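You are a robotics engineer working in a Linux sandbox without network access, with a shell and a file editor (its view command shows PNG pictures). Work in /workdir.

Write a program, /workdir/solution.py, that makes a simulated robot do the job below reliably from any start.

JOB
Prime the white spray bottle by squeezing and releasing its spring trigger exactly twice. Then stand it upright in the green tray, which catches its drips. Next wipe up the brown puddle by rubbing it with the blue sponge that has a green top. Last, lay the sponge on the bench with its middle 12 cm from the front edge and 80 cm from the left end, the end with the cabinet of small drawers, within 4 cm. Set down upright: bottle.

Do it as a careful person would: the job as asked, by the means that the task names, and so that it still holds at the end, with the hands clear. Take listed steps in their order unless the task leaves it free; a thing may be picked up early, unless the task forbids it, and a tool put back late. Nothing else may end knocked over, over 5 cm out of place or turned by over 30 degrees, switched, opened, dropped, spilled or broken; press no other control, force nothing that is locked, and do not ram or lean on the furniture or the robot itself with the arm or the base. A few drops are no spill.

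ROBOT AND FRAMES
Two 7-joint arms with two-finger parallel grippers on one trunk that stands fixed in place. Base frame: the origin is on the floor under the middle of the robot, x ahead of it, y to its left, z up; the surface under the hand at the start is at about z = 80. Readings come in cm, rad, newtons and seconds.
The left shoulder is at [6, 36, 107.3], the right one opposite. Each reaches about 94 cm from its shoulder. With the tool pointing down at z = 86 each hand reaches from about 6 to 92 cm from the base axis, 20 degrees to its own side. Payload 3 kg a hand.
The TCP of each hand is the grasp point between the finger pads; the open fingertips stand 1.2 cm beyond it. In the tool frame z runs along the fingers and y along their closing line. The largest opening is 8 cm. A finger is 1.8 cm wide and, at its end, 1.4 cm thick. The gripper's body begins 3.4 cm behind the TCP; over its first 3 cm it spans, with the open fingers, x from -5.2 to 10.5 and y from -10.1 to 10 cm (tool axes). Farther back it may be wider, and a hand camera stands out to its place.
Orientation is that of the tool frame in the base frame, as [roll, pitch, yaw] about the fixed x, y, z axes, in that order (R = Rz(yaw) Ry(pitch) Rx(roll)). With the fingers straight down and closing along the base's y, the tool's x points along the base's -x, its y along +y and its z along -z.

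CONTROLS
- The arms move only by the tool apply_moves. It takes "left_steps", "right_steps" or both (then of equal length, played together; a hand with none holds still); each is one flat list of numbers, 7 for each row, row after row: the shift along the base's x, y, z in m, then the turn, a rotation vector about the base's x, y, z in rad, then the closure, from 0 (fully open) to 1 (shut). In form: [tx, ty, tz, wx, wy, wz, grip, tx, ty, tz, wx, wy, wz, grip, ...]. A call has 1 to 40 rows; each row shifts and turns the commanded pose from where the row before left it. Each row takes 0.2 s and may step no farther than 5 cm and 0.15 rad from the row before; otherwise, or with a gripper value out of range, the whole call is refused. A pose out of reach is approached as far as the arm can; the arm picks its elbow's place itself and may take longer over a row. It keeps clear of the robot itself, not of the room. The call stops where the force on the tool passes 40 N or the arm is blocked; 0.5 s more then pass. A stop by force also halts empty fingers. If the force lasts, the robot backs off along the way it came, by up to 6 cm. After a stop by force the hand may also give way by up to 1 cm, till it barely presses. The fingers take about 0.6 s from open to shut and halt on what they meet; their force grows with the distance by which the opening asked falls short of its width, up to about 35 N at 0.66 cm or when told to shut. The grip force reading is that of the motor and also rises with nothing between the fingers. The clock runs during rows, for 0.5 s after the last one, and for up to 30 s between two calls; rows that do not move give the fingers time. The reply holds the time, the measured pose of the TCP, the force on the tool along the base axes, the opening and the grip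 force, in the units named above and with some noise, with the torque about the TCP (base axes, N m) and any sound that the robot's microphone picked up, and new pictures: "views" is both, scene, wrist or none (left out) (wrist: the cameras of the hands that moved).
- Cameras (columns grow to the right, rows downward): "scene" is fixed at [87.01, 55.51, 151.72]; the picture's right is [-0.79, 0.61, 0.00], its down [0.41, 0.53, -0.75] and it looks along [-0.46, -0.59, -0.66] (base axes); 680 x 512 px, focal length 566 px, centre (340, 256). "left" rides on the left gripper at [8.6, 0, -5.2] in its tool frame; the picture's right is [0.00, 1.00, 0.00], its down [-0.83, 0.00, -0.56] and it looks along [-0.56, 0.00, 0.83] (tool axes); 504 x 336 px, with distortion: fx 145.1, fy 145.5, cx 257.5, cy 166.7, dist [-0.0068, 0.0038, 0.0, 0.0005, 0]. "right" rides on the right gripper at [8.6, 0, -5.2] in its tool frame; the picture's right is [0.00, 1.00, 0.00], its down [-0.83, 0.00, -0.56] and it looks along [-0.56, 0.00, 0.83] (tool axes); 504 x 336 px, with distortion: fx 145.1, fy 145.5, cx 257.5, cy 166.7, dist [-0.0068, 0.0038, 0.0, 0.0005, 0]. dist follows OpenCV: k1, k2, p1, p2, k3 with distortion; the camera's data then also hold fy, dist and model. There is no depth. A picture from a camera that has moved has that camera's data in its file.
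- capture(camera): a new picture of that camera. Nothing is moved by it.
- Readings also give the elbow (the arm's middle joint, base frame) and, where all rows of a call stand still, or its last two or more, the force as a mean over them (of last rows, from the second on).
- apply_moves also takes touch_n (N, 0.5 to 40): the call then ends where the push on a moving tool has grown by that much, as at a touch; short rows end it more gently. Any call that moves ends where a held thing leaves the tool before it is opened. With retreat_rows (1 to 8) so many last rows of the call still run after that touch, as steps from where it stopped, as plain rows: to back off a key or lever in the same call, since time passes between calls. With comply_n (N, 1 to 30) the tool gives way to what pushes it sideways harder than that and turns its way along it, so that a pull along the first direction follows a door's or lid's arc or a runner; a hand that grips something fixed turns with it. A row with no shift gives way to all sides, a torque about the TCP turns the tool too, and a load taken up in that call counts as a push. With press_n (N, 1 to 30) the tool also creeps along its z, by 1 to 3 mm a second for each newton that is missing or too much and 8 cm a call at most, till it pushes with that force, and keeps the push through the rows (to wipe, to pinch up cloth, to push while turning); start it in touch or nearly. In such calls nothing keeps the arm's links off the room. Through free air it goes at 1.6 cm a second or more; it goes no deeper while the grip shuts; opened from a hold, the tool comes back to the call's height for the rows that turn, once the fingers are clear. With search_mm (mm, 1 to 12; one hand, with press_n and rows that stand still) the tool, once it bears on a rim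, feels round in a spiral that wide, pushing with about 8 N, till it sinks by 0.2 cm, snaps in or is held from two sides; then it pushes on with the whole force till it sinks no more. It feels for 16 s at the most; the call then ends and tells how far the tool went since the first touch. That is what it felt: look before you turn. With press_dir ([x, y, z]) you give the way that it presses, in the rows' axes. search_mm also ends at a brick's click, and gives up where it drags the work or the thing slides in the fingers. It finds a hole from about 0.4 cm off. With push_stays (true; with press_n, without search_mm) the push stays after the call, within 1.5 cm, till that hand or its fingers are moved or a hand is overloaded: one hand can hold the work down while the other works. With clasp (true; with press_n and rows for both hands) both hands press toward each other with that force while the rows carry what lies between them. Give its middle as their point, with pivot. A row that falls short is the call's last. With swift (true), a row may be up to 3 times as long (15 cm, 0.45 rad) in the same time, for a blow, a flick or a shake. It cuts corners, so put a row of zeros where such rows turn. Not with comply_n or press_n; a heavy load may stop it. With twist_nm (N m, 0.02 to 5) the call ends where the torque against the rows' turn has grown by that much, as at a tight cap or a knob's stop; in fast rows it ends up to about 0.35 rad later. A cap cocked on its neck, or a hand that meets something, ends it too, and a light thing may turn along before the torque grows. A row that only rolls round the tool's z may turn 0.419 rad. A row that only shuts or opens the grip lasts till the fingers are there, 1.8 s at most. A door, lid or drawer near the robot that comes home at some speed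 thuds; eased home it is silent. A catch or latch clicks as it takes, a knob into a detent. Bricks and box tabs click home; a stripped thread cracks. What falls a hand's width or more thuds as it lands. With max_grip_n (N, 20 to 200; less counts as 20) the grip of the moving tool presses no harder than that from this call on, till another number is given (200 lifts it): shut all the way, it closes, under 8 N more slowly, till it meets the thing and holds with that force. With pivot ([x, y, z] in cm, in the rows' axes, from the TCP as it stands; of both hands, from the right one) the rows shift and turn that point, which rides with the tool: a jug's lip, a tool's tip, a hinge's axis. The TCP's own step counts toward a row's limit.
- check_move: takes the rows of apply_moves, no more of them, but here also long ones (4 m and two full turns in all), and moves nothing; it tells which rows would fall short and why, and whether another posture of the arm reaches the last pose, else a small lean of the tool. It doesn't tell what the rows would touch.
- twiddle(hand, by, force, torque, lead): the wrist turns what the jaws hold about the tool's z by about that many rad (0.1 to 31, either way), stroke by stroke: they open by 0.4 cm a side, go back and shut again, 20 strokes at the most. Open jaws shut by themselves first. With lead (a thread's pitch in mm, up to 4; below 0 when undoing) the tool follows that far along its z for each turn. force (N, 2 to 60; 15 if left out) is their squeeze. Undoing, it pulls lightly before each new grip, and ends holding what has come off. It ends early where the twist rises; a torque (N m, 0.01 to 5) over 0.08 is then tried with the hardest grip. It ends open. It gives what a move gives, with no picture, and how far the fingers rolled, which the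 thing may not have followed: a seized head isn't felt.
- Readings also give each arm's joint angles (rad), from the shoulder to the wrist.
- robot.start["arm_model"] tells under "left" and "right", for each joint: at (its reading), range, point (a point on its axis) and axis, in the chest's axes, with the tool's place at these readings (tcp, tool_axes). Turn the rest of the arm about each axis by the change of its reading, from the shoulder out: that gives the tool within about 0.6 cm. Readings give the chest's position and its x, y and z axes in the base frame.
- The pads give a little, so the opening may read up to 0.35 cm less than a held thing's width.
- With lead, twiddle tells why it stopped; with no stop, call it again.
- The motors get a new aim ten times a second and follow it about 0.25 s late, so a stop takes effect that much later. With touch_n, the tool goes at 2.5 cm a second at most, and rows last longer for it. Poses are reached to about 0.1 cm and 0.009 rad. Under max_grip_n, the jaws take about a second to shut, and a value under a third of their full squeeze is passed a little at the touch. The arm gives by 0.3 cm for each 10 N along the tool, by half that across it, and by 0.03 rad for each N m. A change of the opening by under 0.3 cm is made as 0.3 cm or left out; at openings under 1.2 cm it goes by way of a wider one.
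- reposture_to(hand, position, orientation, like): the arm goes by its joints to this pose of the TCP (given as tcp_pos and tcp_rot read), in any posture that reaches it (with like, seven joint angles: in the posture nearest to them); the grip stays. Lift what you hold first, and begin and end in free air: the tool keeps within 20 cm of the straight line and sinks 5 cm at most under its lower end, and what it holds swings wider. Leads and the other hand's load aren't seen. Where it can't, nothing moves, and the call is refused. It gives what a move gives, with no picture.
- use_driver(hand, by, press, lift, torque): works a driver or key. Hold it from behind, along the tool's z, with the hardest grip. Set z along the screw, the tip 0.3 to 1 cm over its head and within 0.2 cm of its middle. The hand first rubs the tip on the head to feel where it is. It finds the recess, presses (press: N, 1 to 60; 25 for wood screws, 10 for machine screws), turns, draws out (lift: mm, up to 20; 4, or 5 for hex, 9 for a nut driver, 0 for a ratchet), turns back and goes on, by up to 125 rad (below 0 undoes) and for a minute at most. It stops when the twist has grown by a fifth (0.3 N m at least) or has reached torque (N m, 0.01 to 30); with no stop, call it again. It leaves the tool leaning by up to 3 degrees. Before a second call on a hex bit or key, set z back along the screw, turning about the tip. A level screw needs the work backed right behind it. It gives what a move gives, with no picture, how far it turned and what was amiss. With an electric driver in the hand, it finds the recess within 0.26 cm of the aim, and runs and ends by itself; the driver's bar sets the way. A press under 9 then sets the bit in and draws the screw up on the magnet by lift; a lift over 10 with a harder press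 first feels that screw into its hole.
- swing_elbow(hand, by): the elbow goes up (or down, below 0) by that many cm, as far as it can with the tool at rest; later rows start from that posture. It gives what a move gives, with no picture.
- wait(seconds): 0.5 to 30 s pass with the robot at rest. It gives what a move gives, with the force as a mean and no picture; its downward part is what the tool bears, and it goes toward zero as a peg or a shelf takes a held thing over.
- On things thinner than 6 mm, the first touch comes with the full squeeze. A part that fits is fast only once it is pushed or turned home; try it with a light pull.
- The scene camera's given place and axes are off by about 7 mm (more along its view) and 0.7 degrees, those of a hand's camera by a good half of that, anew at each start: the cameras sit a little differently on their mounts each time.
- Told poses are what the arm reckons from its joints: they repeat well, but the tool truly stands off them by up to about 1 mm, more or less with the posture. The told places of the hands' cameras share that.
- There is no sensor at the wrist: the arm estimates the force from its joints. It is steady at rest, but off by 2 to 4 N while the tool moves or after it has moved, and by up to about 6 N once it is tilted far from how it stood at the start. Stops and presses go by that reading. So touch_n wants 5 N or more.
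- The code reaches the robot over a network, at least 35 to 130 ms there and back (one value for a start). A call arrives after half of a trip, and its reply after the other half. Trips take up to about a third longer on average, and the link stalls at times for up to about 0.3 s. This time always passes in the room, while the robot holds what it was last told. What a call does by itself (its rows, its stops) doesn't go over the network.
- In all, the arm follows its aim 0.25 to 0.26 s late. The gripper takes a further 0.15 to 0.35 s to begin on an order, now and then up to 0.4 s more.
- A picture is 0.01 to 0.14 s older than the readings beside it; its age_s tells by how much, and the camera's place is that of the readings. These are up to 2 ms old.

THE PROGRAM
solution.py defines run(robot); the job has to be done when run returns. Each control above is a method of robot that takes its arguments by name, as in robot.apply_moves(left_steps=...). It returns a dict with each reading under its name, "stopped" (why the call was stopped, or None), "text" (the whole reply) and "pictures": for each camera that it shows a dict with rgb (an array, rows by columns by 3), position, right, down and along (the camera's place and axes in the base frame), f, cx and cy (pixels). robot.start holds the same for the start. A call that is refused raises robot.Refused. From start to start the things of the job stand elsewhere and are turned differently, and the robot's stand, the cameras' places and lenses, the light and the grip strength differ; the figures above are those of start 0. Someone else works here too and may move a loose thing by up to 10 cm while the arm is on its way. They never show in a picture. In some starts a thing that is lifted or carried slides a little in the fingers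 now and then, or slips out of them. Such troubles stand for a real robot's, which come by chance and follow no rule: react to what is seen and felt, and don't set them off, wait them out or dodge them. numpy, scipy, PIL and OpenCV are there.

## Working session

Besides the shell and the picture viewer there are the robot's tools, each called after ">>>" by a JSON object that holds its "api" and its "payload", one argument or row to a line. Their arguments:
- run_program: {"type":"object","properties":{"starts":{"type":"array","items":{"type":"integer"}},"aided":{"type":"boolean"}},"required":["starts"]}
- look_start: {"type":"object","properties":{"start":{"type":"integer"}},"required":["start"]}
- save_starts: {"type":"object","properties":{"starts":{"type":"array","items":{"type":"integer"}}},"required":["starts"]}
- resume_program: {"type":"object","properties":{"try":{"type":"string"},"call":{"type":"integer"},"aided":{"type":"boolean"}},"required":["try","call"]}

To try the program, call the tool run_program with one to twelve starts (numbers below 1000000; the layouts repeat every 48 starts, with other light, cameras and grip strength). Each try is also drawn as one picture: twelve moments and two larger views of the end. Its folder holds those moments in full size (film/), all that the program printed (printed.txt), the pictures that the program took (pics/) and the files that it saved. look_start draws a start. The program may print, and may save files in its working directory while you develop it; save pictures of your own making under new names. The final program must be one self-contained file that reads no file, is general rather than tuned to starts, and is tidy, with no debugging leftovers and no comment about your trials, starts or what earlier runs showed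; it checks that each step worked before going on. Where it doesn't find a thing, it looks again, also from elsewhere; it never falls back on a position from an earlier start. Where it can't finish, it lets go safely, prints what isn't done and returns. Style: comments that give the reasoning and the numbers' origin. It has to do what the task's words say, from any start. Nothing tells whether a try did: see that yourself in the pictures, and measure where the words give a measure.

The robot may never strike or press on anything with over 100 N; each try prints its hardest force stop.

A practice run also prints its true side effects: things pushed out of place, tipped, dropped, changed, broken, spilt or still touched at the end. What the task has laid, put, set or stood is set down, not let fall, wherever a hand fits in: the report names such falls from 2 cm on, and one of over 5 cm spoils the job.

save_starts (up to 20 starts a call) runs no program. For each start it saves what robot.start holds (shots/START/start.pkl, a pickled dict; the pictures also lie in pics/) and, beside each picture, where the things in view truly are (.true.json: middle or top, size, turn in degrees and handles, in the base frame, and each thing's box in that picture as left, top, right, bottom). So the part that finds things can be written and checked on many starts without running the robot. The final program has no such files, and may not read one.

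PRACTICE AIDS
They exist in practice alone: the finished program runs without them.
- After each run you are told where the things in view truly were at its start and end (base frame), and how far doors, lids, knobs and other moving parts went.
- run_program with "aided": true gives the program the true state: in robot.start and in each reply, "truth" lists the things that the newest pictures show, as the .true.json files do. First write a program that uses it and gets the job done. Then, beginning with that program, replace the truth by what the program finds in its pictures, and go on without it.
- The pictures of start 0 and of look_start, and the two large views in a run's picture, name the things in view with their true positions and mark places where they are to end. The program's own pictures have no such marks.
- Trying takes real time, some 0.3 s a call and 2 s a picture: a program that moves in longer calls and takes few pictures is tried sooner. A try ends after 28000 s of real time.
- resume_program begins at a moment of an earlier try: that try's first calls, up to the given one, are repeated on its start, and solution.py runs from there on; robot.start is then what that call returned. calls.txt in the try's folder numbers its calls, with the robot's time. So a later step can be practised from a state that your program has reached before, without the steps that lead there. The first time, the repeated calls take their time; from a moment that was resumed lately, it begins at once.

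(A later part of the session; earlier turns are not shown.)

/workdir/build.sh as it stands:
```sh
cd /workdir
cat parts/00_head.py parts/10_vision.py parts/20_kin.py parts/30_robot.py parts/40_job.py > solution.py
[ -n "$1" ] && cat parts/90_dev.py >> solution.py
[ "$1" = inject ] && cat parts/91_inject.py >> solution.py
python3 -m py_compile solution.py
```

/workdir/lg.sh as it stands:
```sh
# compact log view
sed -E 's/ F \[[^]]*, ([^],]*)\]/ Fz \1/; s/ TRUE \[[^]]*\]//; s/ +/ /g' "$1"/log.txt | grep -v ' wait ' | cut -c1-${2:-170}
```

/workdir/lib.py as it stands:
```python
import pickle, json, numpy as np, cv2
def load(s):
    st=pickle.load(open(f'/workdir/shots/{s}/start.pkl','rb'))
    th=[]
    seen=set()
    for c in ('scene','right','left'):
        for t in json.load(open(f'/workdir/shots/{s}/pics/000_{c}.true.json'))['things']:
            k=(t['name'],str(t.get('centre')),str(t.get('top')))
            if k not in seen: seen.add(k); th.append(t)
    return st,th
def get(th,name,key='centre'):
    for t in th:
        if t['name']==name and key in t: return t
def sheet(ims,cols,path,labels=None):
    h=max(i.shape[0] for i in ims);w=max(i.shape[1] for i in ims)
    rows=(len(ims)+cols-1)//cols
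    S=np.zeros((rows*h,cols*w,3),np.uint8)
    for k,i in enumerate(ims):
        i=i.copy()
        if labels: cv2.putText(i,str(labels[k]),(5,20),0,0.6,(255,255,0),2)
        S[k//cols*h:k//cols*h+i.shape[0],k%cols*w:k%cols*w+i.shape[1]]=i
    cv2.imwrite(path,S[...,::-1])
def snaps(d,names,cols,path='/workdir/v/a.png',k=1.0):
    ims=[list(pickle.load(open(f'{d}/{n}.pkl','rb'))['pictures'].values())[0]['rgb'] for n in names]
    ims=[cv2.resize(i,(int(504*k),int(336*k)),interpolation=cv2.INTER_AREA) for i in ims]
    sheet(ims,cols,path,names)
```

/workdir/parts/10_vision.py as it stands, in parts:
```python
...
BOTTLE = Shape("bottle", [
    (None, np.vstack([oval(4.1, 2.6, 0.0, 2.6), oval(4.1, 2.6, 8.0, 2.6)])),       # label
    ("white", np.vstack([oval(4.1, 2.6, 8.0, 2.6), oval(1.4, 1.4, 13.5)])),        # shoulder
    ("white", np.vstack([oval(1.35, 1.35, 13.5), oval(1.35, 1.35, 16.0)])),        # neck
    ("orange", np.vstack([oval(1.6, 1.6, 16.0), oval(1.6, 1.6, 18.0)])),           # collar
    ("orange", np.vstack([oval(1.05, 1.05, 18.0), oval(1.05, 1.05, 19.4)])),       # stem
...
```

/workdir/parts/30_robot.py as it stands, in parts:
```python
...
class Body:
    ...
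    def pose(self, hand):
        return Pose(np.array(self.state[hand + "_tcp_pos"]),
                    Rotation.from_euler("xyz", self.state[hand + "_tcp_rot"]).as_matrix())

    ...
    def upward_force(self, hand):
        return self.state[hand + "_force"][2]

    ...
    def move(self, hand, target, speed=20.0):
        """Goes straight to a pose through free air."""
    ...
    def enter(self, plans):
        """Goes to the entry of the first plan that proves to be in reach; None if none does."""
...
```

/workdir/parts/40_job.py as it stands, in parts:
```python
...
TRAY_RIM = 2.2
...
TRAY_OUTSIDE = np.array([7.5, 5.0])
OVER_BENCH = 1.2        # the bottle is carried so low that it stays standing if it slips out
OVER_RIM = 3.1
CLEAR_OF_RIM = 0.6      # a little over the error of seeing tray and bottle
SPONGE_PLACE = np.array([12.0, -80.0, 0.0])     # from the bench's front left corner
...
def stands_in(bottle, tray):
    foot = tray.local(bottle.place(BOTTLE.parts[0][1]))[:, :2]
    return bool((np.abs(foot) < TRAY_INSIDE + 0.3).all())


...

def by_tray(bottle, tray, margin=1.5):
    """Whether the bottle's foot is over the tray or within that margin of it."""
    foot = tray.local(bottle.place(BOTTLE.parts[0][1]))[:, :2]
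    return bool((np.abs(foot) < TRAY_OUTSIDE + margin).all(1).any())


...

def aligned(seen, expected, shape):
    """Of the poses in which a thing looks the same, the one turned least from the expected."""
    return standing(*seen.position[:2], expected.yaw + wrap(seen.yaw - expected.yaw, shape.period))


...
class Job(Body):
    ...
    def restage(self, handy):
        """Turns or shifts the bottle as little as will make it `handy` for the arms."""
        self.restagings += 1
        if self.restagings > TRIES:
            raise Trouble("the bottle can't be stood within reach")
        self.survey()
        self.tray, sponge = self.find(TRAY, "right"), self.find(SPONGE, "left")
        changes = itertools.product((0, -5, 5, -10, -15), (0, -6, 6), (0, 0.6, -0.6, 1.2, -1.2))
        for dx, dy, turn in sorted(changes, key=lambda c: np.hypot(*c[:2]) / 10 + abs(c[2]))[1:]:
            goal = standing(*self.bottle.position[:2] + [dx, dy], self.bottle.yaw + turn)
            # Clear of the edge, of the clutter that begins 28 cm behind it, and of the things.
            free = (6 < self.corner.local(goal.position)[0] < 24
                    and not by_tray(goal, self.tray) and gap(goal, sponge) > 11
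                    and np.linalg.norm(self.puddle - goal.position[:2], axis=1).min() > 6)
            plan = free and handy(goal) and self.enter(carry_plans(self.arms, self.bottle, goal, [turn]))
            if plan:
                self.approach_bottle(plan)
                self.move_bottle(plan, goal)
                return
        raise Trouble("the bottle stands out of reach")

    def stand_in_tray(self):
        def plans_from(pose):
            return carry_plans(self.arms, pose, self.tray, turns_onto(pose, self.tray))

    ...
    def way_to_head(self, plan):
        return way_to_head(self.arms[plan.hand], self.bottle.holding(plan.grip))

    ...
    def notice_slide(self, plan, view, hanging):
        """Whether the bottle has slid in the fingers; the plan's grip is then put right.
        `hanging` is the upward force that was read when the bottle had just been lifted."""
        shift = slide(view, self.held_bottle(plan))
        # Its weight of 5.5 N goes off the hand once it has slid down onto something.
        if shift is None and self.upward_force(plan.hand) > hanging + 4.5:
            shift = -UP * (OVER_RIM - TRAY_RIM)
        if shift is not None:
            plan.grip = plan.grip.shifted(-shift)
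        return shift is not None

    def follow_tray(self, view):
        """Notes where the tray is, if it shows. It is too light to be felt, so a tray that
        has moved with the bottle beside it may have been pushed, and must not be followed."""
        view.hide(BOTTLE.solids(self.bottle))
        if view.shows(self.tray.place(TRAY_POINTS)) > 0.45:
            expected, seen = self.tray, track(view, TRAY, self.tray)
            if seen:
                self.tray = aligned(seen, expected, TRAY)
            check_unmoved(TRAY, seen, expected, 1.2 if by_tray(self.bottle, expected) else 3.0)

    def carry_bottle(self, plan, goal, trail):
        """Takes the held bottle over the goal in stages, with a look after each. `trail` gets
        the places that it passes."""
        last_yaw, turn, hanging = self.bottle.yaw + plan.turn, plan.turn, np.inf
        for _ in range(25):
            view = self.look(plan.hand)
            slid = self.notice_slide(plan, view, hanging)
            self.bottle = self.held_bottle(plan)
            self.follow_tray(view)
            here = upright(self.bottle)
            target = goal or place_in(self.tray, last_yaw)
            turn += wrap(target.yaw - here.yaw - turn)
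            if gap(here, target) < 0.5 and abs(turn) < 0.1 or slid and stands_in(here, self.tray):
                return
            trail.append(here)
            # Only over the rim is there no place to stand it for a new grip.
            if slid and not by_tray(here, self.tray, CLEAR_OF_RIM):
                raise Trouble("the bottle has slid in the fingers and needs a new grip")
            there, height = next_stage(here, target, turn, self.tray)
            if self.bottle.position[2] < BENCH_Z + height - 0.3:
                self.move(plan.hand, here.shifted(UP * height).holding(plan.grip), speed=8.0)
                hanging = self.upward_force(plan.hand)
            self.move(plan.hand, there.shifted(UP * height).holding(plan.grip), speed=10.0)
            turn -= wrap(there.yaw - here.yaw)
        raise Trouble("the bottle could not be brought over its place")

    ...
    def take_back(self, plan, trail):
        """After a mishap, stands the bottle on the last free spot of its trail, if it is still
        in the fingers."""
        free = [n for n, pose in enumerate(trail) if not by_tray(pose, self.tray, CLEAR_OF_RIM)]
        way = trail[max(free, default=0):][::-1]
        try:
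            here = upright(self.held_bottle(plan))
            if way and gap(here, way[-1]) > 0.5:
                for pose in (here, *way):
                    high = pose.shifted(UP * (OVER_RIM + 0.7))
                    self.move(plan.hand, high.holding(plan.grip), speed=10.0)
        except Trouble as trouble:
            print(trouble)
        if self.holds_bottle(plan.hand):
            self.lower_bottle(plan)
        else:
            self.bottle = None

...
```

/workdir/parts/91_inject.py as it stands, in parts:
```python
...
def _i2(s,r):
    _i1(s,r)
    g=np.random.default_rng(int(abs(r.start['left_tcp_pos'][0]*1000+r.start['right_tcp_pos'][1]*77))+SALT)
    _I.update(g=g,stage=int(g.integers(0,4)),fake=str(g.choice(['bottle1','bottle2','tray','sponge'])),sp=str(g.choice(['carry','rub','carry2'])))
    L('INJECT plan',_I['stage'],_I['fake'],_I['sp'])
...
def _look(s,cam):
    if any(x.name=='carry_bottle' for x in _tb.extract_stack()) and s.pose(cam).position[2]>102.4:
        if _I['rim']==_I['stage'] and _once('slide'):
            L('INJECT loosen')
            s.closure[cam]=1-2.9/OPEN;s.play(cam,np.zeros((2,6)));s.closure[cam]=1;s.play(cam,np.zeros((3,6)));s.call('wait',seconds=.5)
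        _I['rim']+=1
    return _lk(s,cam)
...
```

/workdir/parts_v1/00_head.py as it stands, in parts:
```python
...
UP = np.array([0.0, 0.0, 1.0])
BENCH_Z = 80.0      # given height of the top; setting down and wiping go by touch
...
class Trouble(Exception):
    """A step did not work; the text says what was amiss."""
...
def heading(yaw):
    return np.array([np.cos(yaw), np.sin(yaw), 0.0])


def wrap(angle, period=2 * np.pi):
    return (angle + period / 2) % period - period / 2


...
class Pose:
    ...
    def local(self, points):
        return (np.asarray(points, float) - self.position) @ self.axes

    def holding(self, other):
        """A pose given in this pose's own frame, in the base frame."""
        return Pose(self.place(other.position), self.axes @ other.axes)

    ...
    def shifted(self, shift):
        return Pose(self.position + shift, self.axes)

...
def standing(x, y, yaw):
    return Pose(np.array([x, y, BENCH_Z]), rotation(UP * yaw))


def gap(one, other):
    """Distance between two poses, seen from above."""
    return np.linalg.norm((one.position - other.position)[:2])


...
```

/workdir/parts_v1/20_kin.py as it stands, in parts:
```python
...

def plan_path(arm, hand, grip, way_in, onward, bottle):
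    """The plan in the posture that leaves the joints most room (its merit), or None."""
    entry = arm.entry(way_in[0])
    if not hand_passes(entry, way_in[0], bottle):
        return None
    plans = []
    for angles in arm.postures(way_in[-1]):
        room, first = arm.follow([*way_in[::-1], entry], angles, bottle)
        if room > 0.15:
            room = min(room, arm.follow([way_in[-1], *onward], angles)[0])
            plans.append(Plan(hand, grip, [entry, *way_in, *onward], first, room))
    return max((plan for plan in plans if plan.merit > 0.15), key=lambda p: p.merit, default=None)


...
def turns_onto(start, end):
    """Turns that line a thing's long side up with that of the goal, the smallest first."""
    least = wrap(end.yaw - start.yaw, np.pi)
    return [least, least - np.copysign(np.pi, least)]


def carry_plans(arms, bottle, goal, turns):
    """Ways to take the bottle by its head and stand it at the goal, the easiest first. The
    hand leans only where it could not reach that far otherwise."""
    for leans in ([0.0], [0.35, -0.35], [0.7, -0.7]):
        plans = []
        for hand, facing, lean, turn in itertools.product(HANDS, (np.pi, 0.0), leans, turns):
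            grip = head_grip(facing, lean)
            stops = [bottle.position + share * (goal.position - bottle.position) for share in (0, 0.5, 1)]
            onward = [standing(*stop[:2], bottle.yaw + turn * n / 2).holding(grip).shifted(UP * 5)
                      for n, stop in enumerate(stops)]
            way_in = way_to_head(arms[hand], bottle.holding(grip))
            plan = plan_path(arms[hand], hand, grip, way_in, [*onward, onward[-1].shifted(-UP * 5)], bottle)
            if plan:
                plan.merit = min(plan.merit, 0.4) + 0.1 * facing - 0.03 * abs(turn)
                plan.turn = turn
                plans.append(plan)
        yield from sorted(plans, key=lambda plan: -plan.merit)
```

>>> {"api": "run_program", "payload": {
  "starts": [96,97,98,100,101,102,104,105,106,107],
  "aided": true
}}

```text
start 96: the program ran to its end; ended at 234 s after 152 calls; force stops 0; side effects: none; picture: runs/020_start96/film.png
truly, at the start (base frame, cm): bench cleaner bottle trigger middle [58.4, -15.8, 98.0], turned to -0.0 degrees (shut 0.0, open 20.0); bench cleaner bottle middle [55.3, -16.3, 91.2], turned -171.0 degrees; passed parts tray top [58.5, -33.8, 80.3], turned 155.0 degrees; sponge middle [68.5, 19.7, 81.6]; workbench front strip top [62.5, 20.0, 80.0], turned -90.0 degrees; passed parts tray middle [58.5, -33.8, 81.1], turned 155.0 degrees; wire offcut middle [80.0, -21.1, 80.1], turned -80.0 degrees; wire offcut middle [83.5, -23.1, 80.1], turned -30.0 degrees; soldering iron middle [92.3, -33.0, 84.0], turned -90.0 degrees; power bank middle [81.1, 23.7, 80.7], turned -85.0 degrees; splitter board middle [81.5, -2.5, 80.4], turned -102.0 degrees; splitter board middle [89.0, -10.0, 80.4], turned -82.0 degrees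; cable tie middle [81.6, 11.5, 80.2], turned 91.0 degrees; iron stand middle [93.0, -33.0, 82.5], turned -90.0 degrees; iron cord middle [89.1, -43.2, 80.8]; servo lead middle [86.7, 13.7, 80.3]
truly, at the end (base frame, cm): bench cleaner bottle trigger middle [61.5, -35.1, 98.4], turned to -0.0 degrees (shut 0.0, open 20.0); bench cleaner bottle middle [58.7, -33.8, 91.6], turned 154.0 degrees; passed parts tray top [58.5, -33.8, 80.3], turned 155.0 degrees; sponge middle [62.3, 29.0, 81.6]; workbench front strip top [62.5, 20.0, 80.0], turned -90.0 degrees; power bank middle [81.1, 23.7, 80.7], turned -85.0 degrees
truly, parts that move: bench cleaner bottle trigger turns from 0 (shut) to 20 (open) degrees: -0 at the start, -0 to 20 on the way, -0 at the end
prime: the bottle has been moved
wipe: the sponge is not in the fingers
Done.

start 97: the program ran to its end; ended at 296 s after 195 calls; force stops 0; side effects: none; picture: runs/020_start97/film.png
truly, at the start (base frame, cm): bench cleaner bottle trigger middle [63.3, -9.3, 98.0], turned to -0.0 degrees (shut 0.0, open 20.0); bench cleaner bottle middle [64.7, -12.1, 91.2], turned -63.0 degrees; passed parts tray top [71.1, -46.8, 80.3], turned -72.0 degrees; sponge middle [72.3, 13.2, 81.6]; workbench front strip top [67.5, 15.0, 80.0], turned -90.0 degrees; passed parts tray middle [71.1, -46.8, 81.1], turned -72.0 degrees; power bank middle [86.1, 18.7, 80.7], turned -85.0 degrees; small nylon gear middle [88.0, 37.0, 80.4], turned -90.0 degrees; cable tie middle [86.6, 6.5, 80.2], turned 91.0 degrees; big speed controller middle [93.5, 22.9, 80.5], turned -63.0 degrees; number two micro servo middle [93.5, 14.8, 80.6], turned -39.0 degrees; servo lead middle [91.7, 8.7, 80.3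]; soldering iron middle [97.3, -38.0, 84.0], turned -90.0 degrees; signal lead middle [97.7, 21.7, 80.3]; number one micro servo middle [98.7, 14.9, 80.6], turned -40.0 degrees; servo holder middle [88.5, 51.0, 80.8], turned -90.0 degrees
truly, at the end (base frame, cm): bench cleaner bottle trigger middle [69.5, -40.1, 98.4], turned to -0.0 degrees (shut 0.0, open 20.0); bench cleaner bottle middle [70.5, -43.0, 91.6], turned -71.0 degrees; passed parts tray top [71.1, -46.8, 80.3], turned -72.0 degrees; sponge middle [67.1, 25.3, 81.6]; workbench front strip top [67.5, 15.0, 80.0], turned -90.0 degrees
truly, parts that move: bench cleaner bottle trigger turns from 0 (shut) to 20 (open) degrees: -0 at the start, -0 to 20 on the way, -0 at the end
stand_in_tray: the bottle has been moved
wipe: the sponge is not in the fingers
Done.

start 98: the program ran to its end; ended at 258 s after 168 calls; force stops 0; side effects: none; picture: runs/020_start98/film.png
truly, at the start (base frame, cm): bench cleaner bottle trigger middle [75.0, 0.6, 98.0], turned to -0.0 degrees (shut 0.0, open 20.0); bench cleaner bottle middle [72.3, 2.1, 91.2], turned 152.0 degrees; passed parts tray top [61.8, -38.6, 80.3], turned -15.0 degrees; sponge middle [68.1, 18.9, 81.6]; workbench front strip top [62.5, 20.0, 80.0], turned -90.0 degrees; wire offcut middle [80.0, -21.1, 80.1], turned -80.0 degrees; passed parts tray middle [61.8, -38.6, 81.1], turned -15.0 degrees; wire offcut middle [83.5, -23.1, 80.1], turned -30.0 degrees; soldering iron middle [92.3, -33.0, 84.0], turned -90.0 degrees; splitter board middle [81.5, -2.5, 80.4], turned -102.0 degrees; splitter board middle [89.0, -10.0, 80.4], turned -82.0 degrees; iron stand middle [93.0, -33.0, 82.5], turned -90.0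 degrees; iron cord middle [89.1, -43.2, 80.8]; solder reel middle [96.7, -18.9, 81.2], turned -100.0 degrees
truly, at the end (base frame, cm): bench cleaner bottle trigger middle [65.1, -39.5, 98.4], turned to -0.0 degrees (shut 0.0, open 20.0); bench cleaner bottle middle [62.2, -38.8, 91.6], turned 166.0 degrees; passed parts tray top [61.8, -38.6, 80.3], turned -15.0 degrees; sponge middle [62.3, 29.2, 81.6]; workbench front strip top [62.5, 20.0, 80.0], turned -90.0 degrees; power bank middle [81.1, 23.7, 80.7], turned -85.0 degrees
truly, parts that move: bench cleaner bottle trigger turns from 0 (shut) to 20 (open) degrees: -0 at the start, -0 to 20 on the way, -0 at the end
prime: the bottle has been moved
wipe: the sponge is not in the fingers
Done.

start 100: the program ran to its end; ended at 241 s after 158 calls; force stops 0; side effects: none; picture: runs/020_start100/film.png
truly, at the start (base frame, cm): bench cleaner bottle trigger middle [61.9, -14.9, 98.0], turned to -0.0 degrees (shut 0.0, open 20.0); bench cleaner bottle middle [59.5, -13.0, 91.2], turned 143.0 degrees; passed parts tray top [69.6, -39.2, 80.3], turned -57.0 degrees; sponge middle [71.1, 13.6, 81.6]; workbench front strip top [67.5, 15.0, 80.0], turned -90.0 degrees; passed parts tray middle [69.6, -39.2, 81.1], turned -57.0 degrees; power bank middle [86.1, 18.7, 80.7], turned -84.0 degrees; cable tie middle [86.6, 6.5, 80.2], turned 91.0 degrees
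truly, at the end (base frame, cm): bench cleaner bottle trigger middle [70.9, -40.4, 98.4], turned to -0.0 degrees (shut 0.0, open 20.0); bench cleaner bottle middle [69.2, -37.9, 91.6], turned 125.0 degrees; passed parts tray top [69.6, -39.2, 80.3], turned -57.0 degrees; sponge middle [67.3, 24.8, 81.6]; workbench front strip top [67.5, 15.0, 80.0], turned -90.0 degrees
truly, parts that move: bench cleaner bottle trigger turns from 0 (shut) to 20 (open) degrees: -0 at the start, -0 to 20 on the way, -0 at the end
wipe: the sponge has been moved
wipe: the sponge is not in the fingers
Done.

start 101: the program ran to its end; ended at 228 s after 161 calls; force stops 0; side effects: sprayer tipped; offcut was pushed out of place; sprayer was dropped, not set down; sponge was laid on the spill, not wiped over it; picture: runs/020_start101/film.png
truly, at the start (base frame, cm): bench cleaner bottle trigger middle [64.1, -31.1, 98.0], turned to -0.0 degrees (shut 0.0, open 20.0); bench cleaner bottle middle [67.2, -30.6, 91.2], turned 8.0 degrees; passed parts tray top [57.3, -48.0, 80.3], turned 95.0 degrees; sponge middle [67.0, 20.0, 81.6]; workbench front strip top [62.5, 20.0, 80.0], turned -90.0 degrees; passed parts tray middle [57.3, -48.0, 81.1], turned 95.0 degrees; cable tie middle [81.6, 11.5, 80.2], turned 91.0 degrees; power bank middle [81.1, 23.7, 80.7], turned -84.0 degrees; wire offcut middle [83.5, -23.1, 80.1], turned -30.0 degrees; soldering iron middle [92.3, -33.0, 84.0], turned -90.0 degrees; servo lead middle [86.7, 13.7, 80.3]; splitter board middle [81.5, -2.5, 80.4], turned -102.0 degrees
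truly, at the end (base frame, cm): bench cleaner bottle trigger middle [83.4, -25.7, 81.6], turned to -0.0 degrees (shut 0.0, open 20.0); bench cleaner bottle middle [76.7, -28.9, 82.2], turned 140.0 degrees; passed parts tray top [57.3, -48.0, 80.3], turned 94.0 degrees; sponge middle [67.0, 20.0, 81.6]; workbench front strip top [62.5, 20.0, 80.0], turned -90.0 degrees; passed parts tray middle [57.3, -48.0, 81.1], turned 94.0 degrees
truly, parts that move: bench cleaner bottle trigger turns from 0 (shut) to 20 (open) degrees: -0 at the start, -0 to 20 on the way, -0 at the end
stand_in_tray: the bottle has been moved
the bottle is not in the fingers
stand_in_tray: the bottle is not in the fingers
stand_in_tray: the bottle is not to be seen
stand_in_tray: the bottle is not to be seen
stand_in_tray: the bottle is not to be seen
stand_in_tray: the bottle is not to be seen
stand_in_tray: the bottle is not to be seen
stand_in_tray: the bottle is not to be seen
Not done: stand_in_tray, wipe, lay_sponge

start 102: the program ran to its end; ended at 353 s after 246 calls; force stops 0; side effects: offcut was pushed out of place; offcut was pushed out of place; tray good was pushed out of place; picture: runs/020_start102/film.png
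truly, at the start (base frame, cm): bench cleaner bottle trigger middle [51.7, -6.9, 98.0], turned to -0.0 degrees (shut 0.0, open 20.0); bench cleaner bottle middle [54.2, -8.6, 91.2], turned -34.0 degrees; passed parts tray top [70.6, -16.7, 80.3], turned 14.0 degrees; sponge middle [68.6, 20.0, 81.6]; workbench front strip top [62.5, 20.0, 80.0], turned -90.0 degrees; passed parts tray middle [70.6, -16.7, 81.1], turned 14.0 degrees; wire offcut middle [80.0, -21.1, 80.1], turned -80.0 degrees; power bank middle [81.1, 23.7, 80.7], turned -85.0 degrees; wire offcut middle [83.5, -23.1, 80.1], turned -30.0 degrees; cable tie middle [81.6, 11.5, 80.2], turned 91.0 degrees; splitter board middle [81.5, -2.5, 80.4], turned -102.0 degrees
truly, at the end (base frame, cm): bench cleaner bottle trigger middle [73.8, -23.8, 98.4], turned to -0.0 degrees (shut 0.0, open 20.0); bench cleaner bottle middle [76.4, -22.1, 91.6], turned 33.0 degrees; passed parts tray top [76.7, -21.8, 80.3], turned 33.0 degrees; sponge middle [62.4, 29.4, 81.6]; workbench front strip top [62.5, 20.0, 80.0], turned -90.0 degrees; power bank middle [81.1, 23.7, 80.7], turned -85.0 degrees
truly, parts that move: bench cleaner bottle trigger turns from 0 (shut) to 20 (open) degrees: -0 at the start, -0 to 20 on the way, -0 at the end; soldering station switch turns from 0 (shut) to 24 (open) degrees: -0 at the start, -0 to -0 on the way, -0 at the end
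stand_in_tray: the tray has been moved
the bottle is not in the fingers
stand_in_tray: the bottle is not in the fingers
the bottle is not in the fingers
stand_in_tray: the right hand was stopped in row 4 (right hand): the held thing left the tool; the commanded pose is now the measured one
stand_in_tray: the bottle has slid in the fingers and needs a new grip
wipe: the sponge is not in the fingers
Done.

start 104: the program ran to its end; ended at 273 s after 184 calls; force stops 0; side effects: none; picture: runs/020_start104/film.png
truly, at the start (base frame, cm): bench cleaner bottle trigger middle [56.4, -6.0, 98.0], turned to -0.0 degrees (shut 0.0, open 20.0); bench cleaner bottle middle [59.5, -5.8, 91.2], turned 4.0 degrees; passed parts tray top [66.0, -43.6, 80.3], turned -101.0 degrees; sponge middle [67.0, 20.0, 81.6]; workbench front strip top [62.5, 20.0, 80.0], turned -90.0 degrees; power bank middle [81.1, 23.7, 80.7], turned -85.0 degrees; cable tie middle [81.6, 11.5, 80.2], turned 91.0 degrees; motor wire middle [87.8, 24.1, 80.4]; small nylon gear middle [83.0, 42.0, 80.4], turned -90.0 degrees; big speed controller middle [88.5, 27.9, 80.5], turned -63.0 degrees; number two micro servo middle [88.5, 19.8, 80.6], turned -39.0 degrees; servo lead middle [86.7, 13.7, 80.3]; passed parts tray middle [66.0, -43.6, 81.1], turned -101.0 degrees; battery lead middle [92.4, 27.7, 80.2]; signal lead middle [92.7, 26.7, 80.3]; switch lead middle [93.4, 25.1, 80.4]
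truly, at the end (base frame, cm): bench cleaner bottle trigger middle [65.2, -46.8, 98.4], turned to -0.0 degrees (shut 0.0, open 20.0); bench cleaner bottle middle [65.8, -43.8, 91.6], turned 79.0 degrees; passed parts tray top [66.0, -43.4, 80.3], turned -101.0 degrees; sponge middle [62.2, 29.0, 81.6]; workbench front strip top [62.5, 20.0, 80.0], turned -90.0 degrees; power bank middle [81.1, 23.7, 80.7], turned -85.0 degrees
truly, parts that move: bench cleaner bottle trigger turns from 0 (shut) to 20 (open) degrees: -0 at the start, -0 to 20 on the way, -0 at the end; number two servo shaft turns from -90 (shut) to 90 (open) degrees: 20 at the start, 20 to 20 on the way, 20 at the end
stand_in_tray: the bottle has slid in the fingers and needs a new grip
wipe: the sponge has been moved
wipe: the sponge is not in the fingers
Done.

start 105: the program ran to its end; ended at 280 s after 183 calls; force stops 0; side effects: none; picture: runs/020_start105/film.png
truly, at the start (base frame, cm): bench cleaner bottle trigger middle [71.7, -11.3, 98.0], turned to -0.0 degrees (shut 0.0, open 20.0); bench cleaner bottle middle [70.2, -14.0, 91.2], turned -119.0 degrees; passed parts tray top [66.8, -44.9, 80.3], turned -137.0 degrees; sponge middle [77.0, 20.0, 81.6]; workbench front strip top [72.5, 20.0, 80.0], turned -90.0 degrees; passed parts tray middle [66.8, -44.9, 81.1], turned -137.0 degrees
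truly, at the end (base frame, cm): bench cleaner bottle trigger middle [68.9, -42.8, 98.4], turned to -0.0 degrees (shut 0.0, open 20.0); bench cleaner bottle middle [66.6, -44.9, 91.6], turned -137.0 degrees; passed parts tray top [66.8, -44.9, 80.3], turned -137.0 degrees; sponge middle [71.8, 30.3, 81.6]; workbench front strip top [72.5, 20.0, 80.0], turned -90.0 degrees
truly, parts that move: bench cleaner bottle trigger turns from 0 (shut) to 20 (open) degrees: -0 at the start, -0 to 20 on the way, -0 at the end; number two servo shaft turns from -90 (shut) to 90 (open) degrees: 20 at the start, 20 to 20 on the way, 20 at the end
stand_in_tray: the tray has been moved
wipe: the sponge is not in the fingers
Done.

start 106: the program ran to its end; ended at 260 s after 175 calls; force stops 0; side effects: sprayer tipped; sprayer was dropped, not set down; sponge was laid on the spill, not wiped over it; bench cleaner bottle was let fall 8 cm into its place; picture: runs/020_start106/film.png
truly, at the start (base frame, cm): bench cleaner bottle trigger middle [70.3, -1.7, 98.0], turned to -0.0 degrees (shut 0.0, open 20.0); bench cleaner bottle middle [71.2, 1.3, 91.2], turned 73.0 degrees; passed parts tray top [61.8, -15.1, 80.3], turned -158.0 degrees; sponge middle [72.0, 25.0, 81.6]; workbench front strip top [67.5, 25.0, 80.0], turned -90.0 degrees; power bank middle [86.1, 28.7, 80.7], turned -84.0 degrees; cable tie middle [86.6, 16.5, 80.2], turned 91.0 degrees
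truly, at the end (base frame, cm): bench cleaner bottle trigger middle [79.3, 13.5, 87.9], turned to -0.0 degrees (shut 0.0, open 20.0); bench cleaner bottle middle [75.9, 7.6, 84.9], turned -120.0 degrees; passed parts tray top [61.8, -15.1, 80.3], turned -158.0 degrees; sponge middle [72.0, 25.0, 81.6]; workbench front strip top [67.5, 25.0, 80.0], turned -90.0 degrees
truly, parts that move: bench cleaner bottle trigger turns from 0 (shut) to 20 (open) degrees: -0 at the start, -0 to 20 on the way, -0 at the end
prime: the bottle has been moved
the bottle is not in the fingers
stand_in_tray: the bottle is not in the fingers
stand_in_tray: the bottle is not to be seen
stand_in_tray: the bottle is not to be seen
stand_in_tray: the bottle is not to be seen
stand_in_tray: the bottle is not to be seen
stand_in_tray: the bottle is not to be seen
stand_in_tray: the bottle is not to be seen
stand_in_tray: the bottle is not to be seen
Not done: stand_in_tray, wipe, lay_sponge

start 107: the program ran to its end; ended at 261 s after 175 calls; force stops 0; side effects: sprayer tipped; sprayer was dropped, not set down; sponge was laid on the spill, not wiped over it; picture: runs/020_start107/film.png
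truly, at the start (base frame, cm): bench cleaner bottle trigger middle [57.6, -30.1, 98.0], turned to -0.0 degrees (shut 0.0, open 20.0); bench cleaner bottle middle [58.1, -27.1, 91.2], turned 79.0 degrees; passed parts tray top [68.1, -52.9, 80.3], turned -70.0 degrees; sponge middle [67.0, 20.0, 81.6]; workbench front strip top [62.5, 20.0, 80.0], turned -90.0 degrees; passed parts tray middle [68.1, -52.9, 81.1], turned -70.0 degrees; cable tie middle [81.6, 11.5, 80.2], turned 91.0 degrees; power bank middle [81.1, 23.7, 80.7], turned -84.0 degrees; soldering iron middle [92.3, -33.0, 84.0], turned -90.0 degrees
truly, at the end (base frame, cm): bench cleaner bottle trigger middle [67.4, -19.0, 81.6], turned to -0.0 degrees (shut 0.0, open 20.0); bench cleaner bottle middle [66.7, -26.4, 82.2], turned -161.0 degrees; passed parts tray top [68.1, -52.9, 80.3], turned -70.0 degrees; sponge middle [67.0, 20.0, 81.6]; workbench front strip top [62.5, 20.0, 80.0], turned -90.0 degrees
truly, parts that move: bench cleaner bottle trigger turns from 0 (shut) to 20 (open) degrees: -0 at the start, -0 to 20 on the way, -0 at the end
prime: the bottle has been moved
the bottle is not in the fingers
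stand_in_tray: the bottle is not in the fingers
stand_in_tray: the bottle is not to be seen
stand_in_tray: the bottle is not to be seen
stand_in_tray: the bottle is not where it was
stand_in_tray: the bottle is not to be seen
stand_in_tray: the bottle is not to be seen
stand_in_tray: the bottle is not to be seen
stand_in_tray: the bottle is not where it was
Not done: stand_in_tray, wipe, lay_sponge
```

```bash
cd /workdir; for s in 101 106 107 102 97 104; do echo "== $s"; sh lg.sh runs/020_start$s 150 | grep -B3 -A${A:-13} 'INJECT loosen' | sed -E 's/[a-z_]+\/[a-z_]+\/([a-z_]+) apply/\1/' | cut -c1-125; done
```

```text
== 101
 track 63 tray [ 57.19 -48.02 80. ] yaw 94 tilt 0 m 0.99 None ERR [-0.11 -0.02 0. ] -1
64 75.5 move r [62.96, -34.65, 103.32] Fz -6.0 w 2.38 g 34.1 
65 77.3 move r [61.3, -38.29, 103.32] Fz -6.0 w 2.38 g 33.8 
INJECT loosen
66 78.7 _look r [61.3, -38.28, 103.34] Fz -0.7 w 2.9 g 0.1 
67 80.3 _look r [61.3, -38.27, 103.34] Fz -0.7 w 0.0 g 26.6 
PRINT the bottle is not in the fingers
70 83.4 grip r [61.3, -38.27, 103.33] Fz -0.7 w 7.99 g 0.0 
72 86.1 move r [61.29, -38.33, 108.35] Fz 0.4 w 7.99 g 0.0 
PRINT stand_in_tray: the bottle is not in the fingers
73 87.9 move r [61.23, -38.29, 119.96] Fz -0.5 w 7.99 g 0.1 
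74 90.1 _f2/find/travel repos r [64.97, -21.95, 119.98] Fz 0.1 w 7.99 g 0.1 
 search 75 bottle None 95
76 92.7 _f2/find/travel repos r [55.99, -42.07, 119.94] Fz -0.8 w 7.99 g 0.1 
 search 77 bottle None 95
78 96.6 _f2/find/travel repos r [55.94, 0.01, 120.02] Fz 0.0 w 7.99 g 0.0 
 search 79 bottle None 95
== 106
 slide 62 None true off [-0.12 -0.24 -0. ] tilt 0 yaw -1
63 83.4 move r [69.7, -1.57, 103.3] Fz -5.7 w 2.38 g 41.9 
64 84.8 move r [68.0, -4.91, 103.26] Fz -4.2 w 2.38 g 42.1 
INJECT loosen
65 86.2 _look r [68.01, -4.91, 103.27] Fz 0.2 w 2.9 g 0.0 
66 87.7 _look r [68.01, -4.91, 103.27] Fz 0.3 w 0.0 g 32.3 
PRINT the bottle is not in the fingers
69 90.6 grip r [68.01, -4.91, 103.27] Fz 0.3 w 8.0 g 0.0 
71 93.3 move r [67.95, -4.9, 108.3] Fz 0.6 w 8.0 g 0.0 
PRINT stand_in_tray: the bottle is not in the fingers
72 95.2 move r [61.42, -8.19, 119.98] Fz 1.9 w 8.0 g 0.0 
73 97.0 _f2/find/travel repos r [65.02, -22.02, 120.01] Fz -0.5 w 8.0 g 0.2 
 search 74 bottle None 90
75 99.5 _f2/find/travel repos r [55.98, -41.96, 120.04] Fz 0.6 w 8.0 g 0.1 
 search 76 bottle None 90
77 103.4 _f2/find/travel repos r [55.99, 0.07, 120.03] Fz -0.6 w 8.0 g 0.1 
 search 78 bottle None 90
== 107
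 track 72 tray [ 68.03 -52.83 80. ] yaw 110 tilt 0 m 0.99 None ERR [-0.07 0.07 0. ] -0
73 103.6 move r [62.87, -40.57, 103.29] Fz -5.0 w 2.39 g 37.9 
74 105.2 move r [64.39, -44.22, 103.26] Fz -4.7 w 2.39 g 38.3 
INJECT loosen
75 106.5 _look r [64.39, -44.2, 103.27] Fz 0.2 w 2.88 g 0.1 
76 108.1 _look r [64.39, -44.2, 103.27] Fz 0.1 w 0.0 g 29.4 
PRINT the bottle is not in the fingers
79 111.2 grip r [64.39, -44.2, 103.27] Fz 0.0 w 7.99 g 0.0 
81 113.8 move r [64.38, -44.23, 108.29] Fz 0.1 w 7.99 g 0.0 
PRINT stand_in_tray: the bottle is not in the fingers
82 115.6 move r [64.37, -44.15, 120.04] Fz 0.0 w 7.99 g 0.0 
83 119.2 _f2/find/travel repos r [64.99, -21.97, 119.99] Fz 2.1 w 7.99 g 0.0 
 search 84 bottle None 95
85 121.9 _f2/find/travel repos r [56.06, -42.01, 119.95] Fz 0.4 w 7.99 g 0.0 
 search 86 bottle None 95
87 125.7 _f2/find/travel repos r [56.05, 0.01, 119.94] Fz 0.9 w 7.99 g 0.1 
 search 88 bottle None 95
== 102
 slide 79 None true off [-0.31 0. 0.02] tilt 0 yaw -1
80 107.9 move r [63.16, -12.65, 103.29] Fz -5.9 w 2.4 g 40.2 
81 109.4 move r [66.6, -14.42, 103.31] Fz -4.7 w 2.4 g 39.9 
INJECT loosen
82 110.7 _look r [66.64, -14.44, 103.37] Fz 2.7 w 2.89 g 0.1 
83 112.3 _look r [66.65, -14.44, 103.34] Fz 3.4 w 0.0 g 31.4 
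PRINT the bottle is not in the fingers
86 115.3 grip r [66.62, -14.43, 103.24] Fz 1.5 w 7.96 g 0.1 
88 117.9 move r [66.59, -14.41, 108.26] Fz -1.0 w 7.96 g 0.1 
PRINT stand_in_tray: the bottle is not in the fingers
89 119.7 move r [64.3, -15.21, 120.06] Fz -0.3 w 7.96 g 0.2 
90 121.4 _f2/find/travel repos r [64.99, -21.97, 119.98] Fz 0.7 w 7.96 g 0.0 
 search 91 bottle [ 66.9 -13.26 80. ] yaw 172 tilt 0 m 0.78 0 ERR [ 0.16 -0.04 0.05] -0
 search 92 tray [ 74.73 -19.17 80. ] yaw -158 tilt 0 m 0.97 None ERR [-0.27 -0.07 0. ] -0
93 123.9 stand_in_tray/enter/travel repos r [65.31, -24.03, 119.98] Fz 0.2 w 7.96 g 0.1 
94 check every row is in reach
95 126.2 move r [65.29, -24.32, 110.27] Fz 1.2 w 7.96 g 0.0 
== 97
101 139.6 move r [70.33, -40.22, 103.36] Fz -4.2 w 2.38 g 41.5 
 slide 102 None true off [-0.05 0.1 -0.01] tilt 0 yaw 1
103 141.3 move r [70.65, -43.98, 103.23] Fz -3.2 w 2.38 g 40.5 
INJECT loosen
104 142.7 _look r [70.62, -43.97, 103.28] Fz 1.4 w 2.89 g 0.2 
105 144.2 _look r [70.62, -43.96, 103.27] Fz 1.4 w 2.38 g 41.3 
 slide 107 [ 0. 0. -2.75] true off [-0.03 0.17 -2.72] tilt 1 yaw -0
108 146.8 feel r [70.64, -43.95, 103.27] Fz 2.5 w 2.38 g 40.8 stopped in row 3 (right hand): the force on the tool chan
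109 148.0 feel r [70.65, -43.94, 103.27] Fz 3.0 w 2.38 g 41.4 stopped in row 3 (right hand): the force on the tool chan
110 149.7 grip r [70.61, -43.96, 103.25] Fz 2.0 w 7.99 g 0.0 
112 152.3 move r [70.61, -43.92, 108.3] Fz 1.5 w 7.99 g 0.1 
113 154.1 move r [67.71, -43.59, 119.96] Fz 1.0 w 7.99 g 0.1 
114 156.0 _f2/find/travel repos r [64.98, -21.99, 120.0] Fz 1.3 w 7.99 g 0.0 
 search 115 tray [ 70.81 -46.81 80. ] yaw 108 tilt 0 m 0.89 None ERR [-0.29 -0.01 0. ] 0
116 158.9 stand_in_tray/enter/travel repos r [60.29, -47.66, 120.05] Fz 1.9 w 7.99 g 0.0 
117 check every row is in reach
118 160.5 move r [60.29, -47.61, 110.16] Fz 3.2 w 7.99 g 0.1 
== 104
 slide 82 None true off [ 0.01 -0.15 -0.04] tilt 0 yaw -0
 track 82 tray [ 65.91 -43.71 80. ] yaw 79 tilt 0 m 0.98 None ERR [-0.09 -0.11 0. ] 0
83 102.8 move r [65.41, -40.16, 103.22] Fz -7.0 w 2.38 g 43.9 
INJECT loosen
84 104.6 _look r [65.45, -40.14, 103.29] Fz -0.4 w 2.88 g 0.1 
85 106.2 _look r [65.45, -40.14, 103.29] Fz -0.3 w 2.38 g 44.6 
 slide 87 [ 0. 0. -2.75] true off [-0.19 -0.12 -2.74] tilt 0 yaw -0
 track 87 tray [ 66.01 -43.58 80. ] yaw 79 tilt 0 m 0.96 None ERR [ 0.01 -0.18 0. ] -0
88 109.1 move r [65.54, -40.13, 106.02] Fz -5.6 w 2.38 g 43.9 
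89 110.5 move r [66.07, -42.89, 106.06] Fz -5.6 w 2.38 g 43.7 
 slide 90 None true off [-0.15 -0.21 0.04] tilt 0 yaw 0
 track 90 tray [ 65.97 -43.69 80. ] yaw 79 tilt 0 m 0.94 None ERR [-0.03 -0.29 0. ] -0
91 113.3 feel r [66.12, -42.92, 103.31] Fz -4.8 w 2.38 g 44.3 stopped in row 7 (right hand): the force on the tool chan
92 114.5 feel r [66.14, -42.92, 103.31] Fz -6.1 w 2.38 g 44.1 stopped in row 3 (right hand): the force on the tool chan
93 116.2 grip r [66.03, -42.92, 103.28] Fz -1.6 w 8.0 g 0.1 
95 118.9 move r [66.02, -42.9, 108.3] Fz 0.0 w 8.0 g 0.2 
96 120.7 move r [66.07, -42.94, 119.97] Fz -0.3 w 8.0 g 0.1 
```

```bash
cd /workdir; python3 - <<'EOF'
p='parts/40_job.py';s=open(p).read()
old=s[s.index("def by_tray("):s.index("def aligned(")]
new='''def from_tray(place, tray):
    """Distance of a place from the tray's outline, seen from above; 0 over the tray."""
    return np.linalg.norm(np.maximum(np.abs(tray.local(place)[:2]) - TRAY_OUTSIDE, 0))


def by_tray(bottle, tray, margin):
    """Whether the bottle's foot is over the tray or within that margin of it."""
    return min(from_tray(point, tray) for point in bottle.place(FOOT)) < margin


def beside_tray(bottle, tray):
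    """The nearest place to the tray, on the bottle's side, where the bottle is free to turn."""
    way = heading(np.arctan2(*(bottle.position - tray.position)[1::-1]))
    places = (tray.position + way * length for length in itertools.count(5.0, 0.2))
    return next(place for place in places if from_tray(place, tray) > TURNING_ROOM)


def next_stage(here, target, turn, tray):
    """The end of the next stage of a carry, and the height for it.

    A bottle that comes loose stays standing on bench or tray floor, but topples off the rim.
    So it is brought beside the tray and turned there, low and with a look every 12 cm, and
    then goes over the rim in one move.
    """
    place = target.position
    if from_tray(place, tray) == 0:
        place = beside_tray(here, tray)
        ready = np.linalg.norm(place - here.position) < 1.5 and abs(turn) < 0.15
        if ready or from_tray(here.position, tray) == 0:
            return target, OVER_RIM
    share = 1 / np.ceil(max(np.linalg.norm(place - here.position) / 12, abs(turn) / 1.6))
    x, y, _ = here.position + share * (place - here.position)
    return standing(x, y, here.yaw + share * turn), OVER_BENCH


'''
s=s.replace(old,new)
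s=s.replace("    foot = tray.local(bottle.place(BOTTLE.parts[0][1]))[:, :2]\n","    foot = tray.local(bottle.place(FOOT))[:, :2]\n")
s=s.replace('''OVER_RIM = 3.1
''','''OVER_RIM = 4.2          # clears the rim after a slide of 2 cm; a fall from here is still short
FOOT = BOTTLE.parts[0][1]
TURNING_ROOM = 5.5      # from the neck's axis; the foot's corners reach 4.3 cm
''')
s=s.replace("1.2 if by_tray(self.bottle, expected) else 3.0)","1.2 if by_tray(self.bottle, expected, 0.6) else 3.0)").replace("expected, 0.6) else","expected, CLEAR_OF_RIM) else")
old=s[s.index("            if self.bottle.position[2] < BENCH_Z + height - 0.3:"):s.index("        raise Trouble(\"the bottle could not be brought over its place\")")]
new='''            if self.bottle.position[2] < BENCH_Z + height - 0.5:
                self.move(plan.hand, here.shifted(UP * height).holding(plan.grip), speed=8.0)
                hanging = self.upward_force(plan.hand)
            else:
                speed = 10.0 if height == OVER_BENCH else 20.0
                self.move(plan.hand, there.shifted(UP * height).holding(plan.grip), speed)
                turn -= wrap(there.yaw - here.yaw)
'''
s=s.replace(old,new)
s=s.replace("shift = -UP * (OVER_RIM - TRAY_RIM)","shift = -UP * OVER_BENCH")
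s=s.replace('''                for pose in (here, *way):
                    high = pose.shifted(UP * (OVER_RIM + 0.7))
                    self.move(plan.hand, high.holding(plan.grip), speed=10.0)
''','''                for pose in (here, *way):
                    self.move(plan.hand, pose.shifted(UP * OVER_RIM).holding(plan.grip), speed=15.0)
''')
s=s.replace('''            free = (6 < self.corner.local(goal.position)[0] < 24
                    and not by_tray(goal, self.tray) and gap(goal, sponge) > 11
                    and np.linalg.norm(self.puddle - goal.position[:2], axis=1).min() > 6)
            plan = free and handy(goal) and self.enter(carry_plans(self.arms, self.bottle, goal, [turn]))
''','''            way = np.linspace(self.bottle.position, goal.position, 4)[1:]
            free = (6 < self.corner.local(goal.position)[0] < 24 and gap(goal, sponge) > 11
                    and min(from_tray(place, self.tray) for place in way) > TURNING_ROOM
                    and np.linalg.norm(self.puddle - goal.position[:2], axis=1).min() > 6)
            plans = carry_plans(self.arms, self.bottle, [goal.position], [turn])
            plan = free and handy(goal) and self.enter(plans)
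''')
s=s.replace("            return carry_plans(self.arms, pose, self.tray, turns_onto(pose, self.tray))","""            stops = [beside_tray(pose, self.tray), self.tray.position]
            return carry_plans(self.arms, pose, stops, turns_onto(pose, self.tray))""")
open(p,'w').write(s)

p='parts/20_kin.py';s=open(p).read()
s=s.replace('''def carry_plans(arms, bottle, goal, turns):
    """Ways to take the bottle by its head and stand it at the goal, the easiest first. The
    hand leans only where it could not reach that far otherwise."""''','''def carry_plans(arms, bottle, stops, turns):
    """Ways to take the bottle by its head, turn it on the way to the first stop and stand it
    at the last, the easiest first. The hand leans only where it could not reach otherwise."""''')
old=s[s.index("            stops = [bottle.position + share"):s.index("            way_in = way_to_head(arms[hand]")]
new='''            poses = [bottle, standing(*(bottle.position + stops[0])[:2] / 2, bottle.yaw + turn / 2),
                     *(standing(x, y, bottle.yaw + turn) for x, y, _ in stops)]
            onward = [pose.holding(grip).shifted(UP * 5) for pose in poses]
            onward.append(poses[-1].holding(grip))
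'''
s=s.replace(old,new)
s=s.replace("way_in, [*onward, onward[-1].shifted(-UP * 5)], bottle)","way_in, onward, bottle)")
open(p,'w').write(s)
EOF
sed -n 1,200p tplan.py
```

```text
from lib import *
import sys,time
exec(''.join(open(f'/workdir/parts/{n}.py').read() for n in('00_head','10_vision','20_kin')))
for s in range(int(sys.argv[1]),int(sys.argv[2])):
    st,th=load(s);chest=Pose(np.array(st["chest position"]),np.array(st["chest axes"]).T)
    arms={h:Kinematics(st['arm_model'][h],chest) for h in HANDS}
    b=get(th,'bench cleaner bottle');a=np.radians(b['yaw']+180);B=standing(*(np.array(b['centre'])-.85*heading(a))[:2],a)
    t=get(th,'passed parts tray','top');T=standing(*t['top'][:2],np.radians(t['yaw'])) if t else standing(65,-55,0)
    t0=time.time();sq=squeeze_plans(arms,B,0.3);c=next(carry_plans(arms,B,T,turns_onto(B,T)),None)
    print(s,B.position[:2].round(),round(np.degrees(B.yaw)),[(p.hand[0],'up' if p.grip.axes[2,0]>0 else 'dn',round(float(p.merit),2)) for p in sq[:2]],c and (c.hand[0],round(float(c.merit),2),round(float(c.turn),1),'lean',round(float(c.grip.axes[0,2]),1)),round(time.time()-t0),flush=True)
```

```bash
cd /workdir; sed -i "s/for n in('00_head','10_vision','20_kin')/for n in('00_head','10_vision','20_kin','30_robot','40_job')/; s/carry_plans(arms,B,T,turns_onto/carry_plans(arms,B,[beside_tray(B,T),T.position],turns_onto/" tplan.py; (python3 tplan.py 0 24 > v/t0.txt & python3 tplan.py 24 48 > v/t1.txt; wait); cat v/t0.txt v/t1.txt | grep -v "lean', 0.0\|lean', -0.0"; sed -i 's/stage=int(g.integers(0,4))/stage=int(g.integers(0,2))/; s/position\[2\]>102.4/position[2]>103.4/' parts/91_inject.py; sh build.sh inject
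```

```text
13 [79.  5.] 76 [('r', 'up', 0.8)] ('r', 0.13, -0.8, 'lean', 0.3) 2
14 [71. 10.] 91 [('r', 'up', 0.8), ('l', 'up', 0.46)] ('r', 0.39, 0.3, 'lean', 0.3) 2
16 [79. -6.] 3 [('r', 'up', 0.66), ('l', 'up', 0.65)] ('r', 0.69, -0.9, 'lean', 0.3) 2
17 [78. -1.] 149 [('r', 'up', 0.8), ('r', 'dn', 0.7)] ('r', 0.66, 1.7, 'lean', -0.3) 3
28 [ 84. -28.] 69 [('r', 'up', 0.72)] ('r', 0.37, -0.9, 'lean', 0.3) 3
32 [83.  1.] 16 [('l', 'up', 0.78), ('l', 'dn', 0.68)] ('r', 0.41, -2.2, 'lean', 0.3) 3
37 [77.  1.] -22 [('r', 'up', 0.8), ('r', 'dn', 0.7)] ('r', 0.66, -1.9, 'lean', 0.3) 2
44 [84. -6.] 77 [('r', 'up', 0.8), ('l', 'up', 0.37)] ('r', 0.38, -0.7, 'lean', 0.6) 4
```

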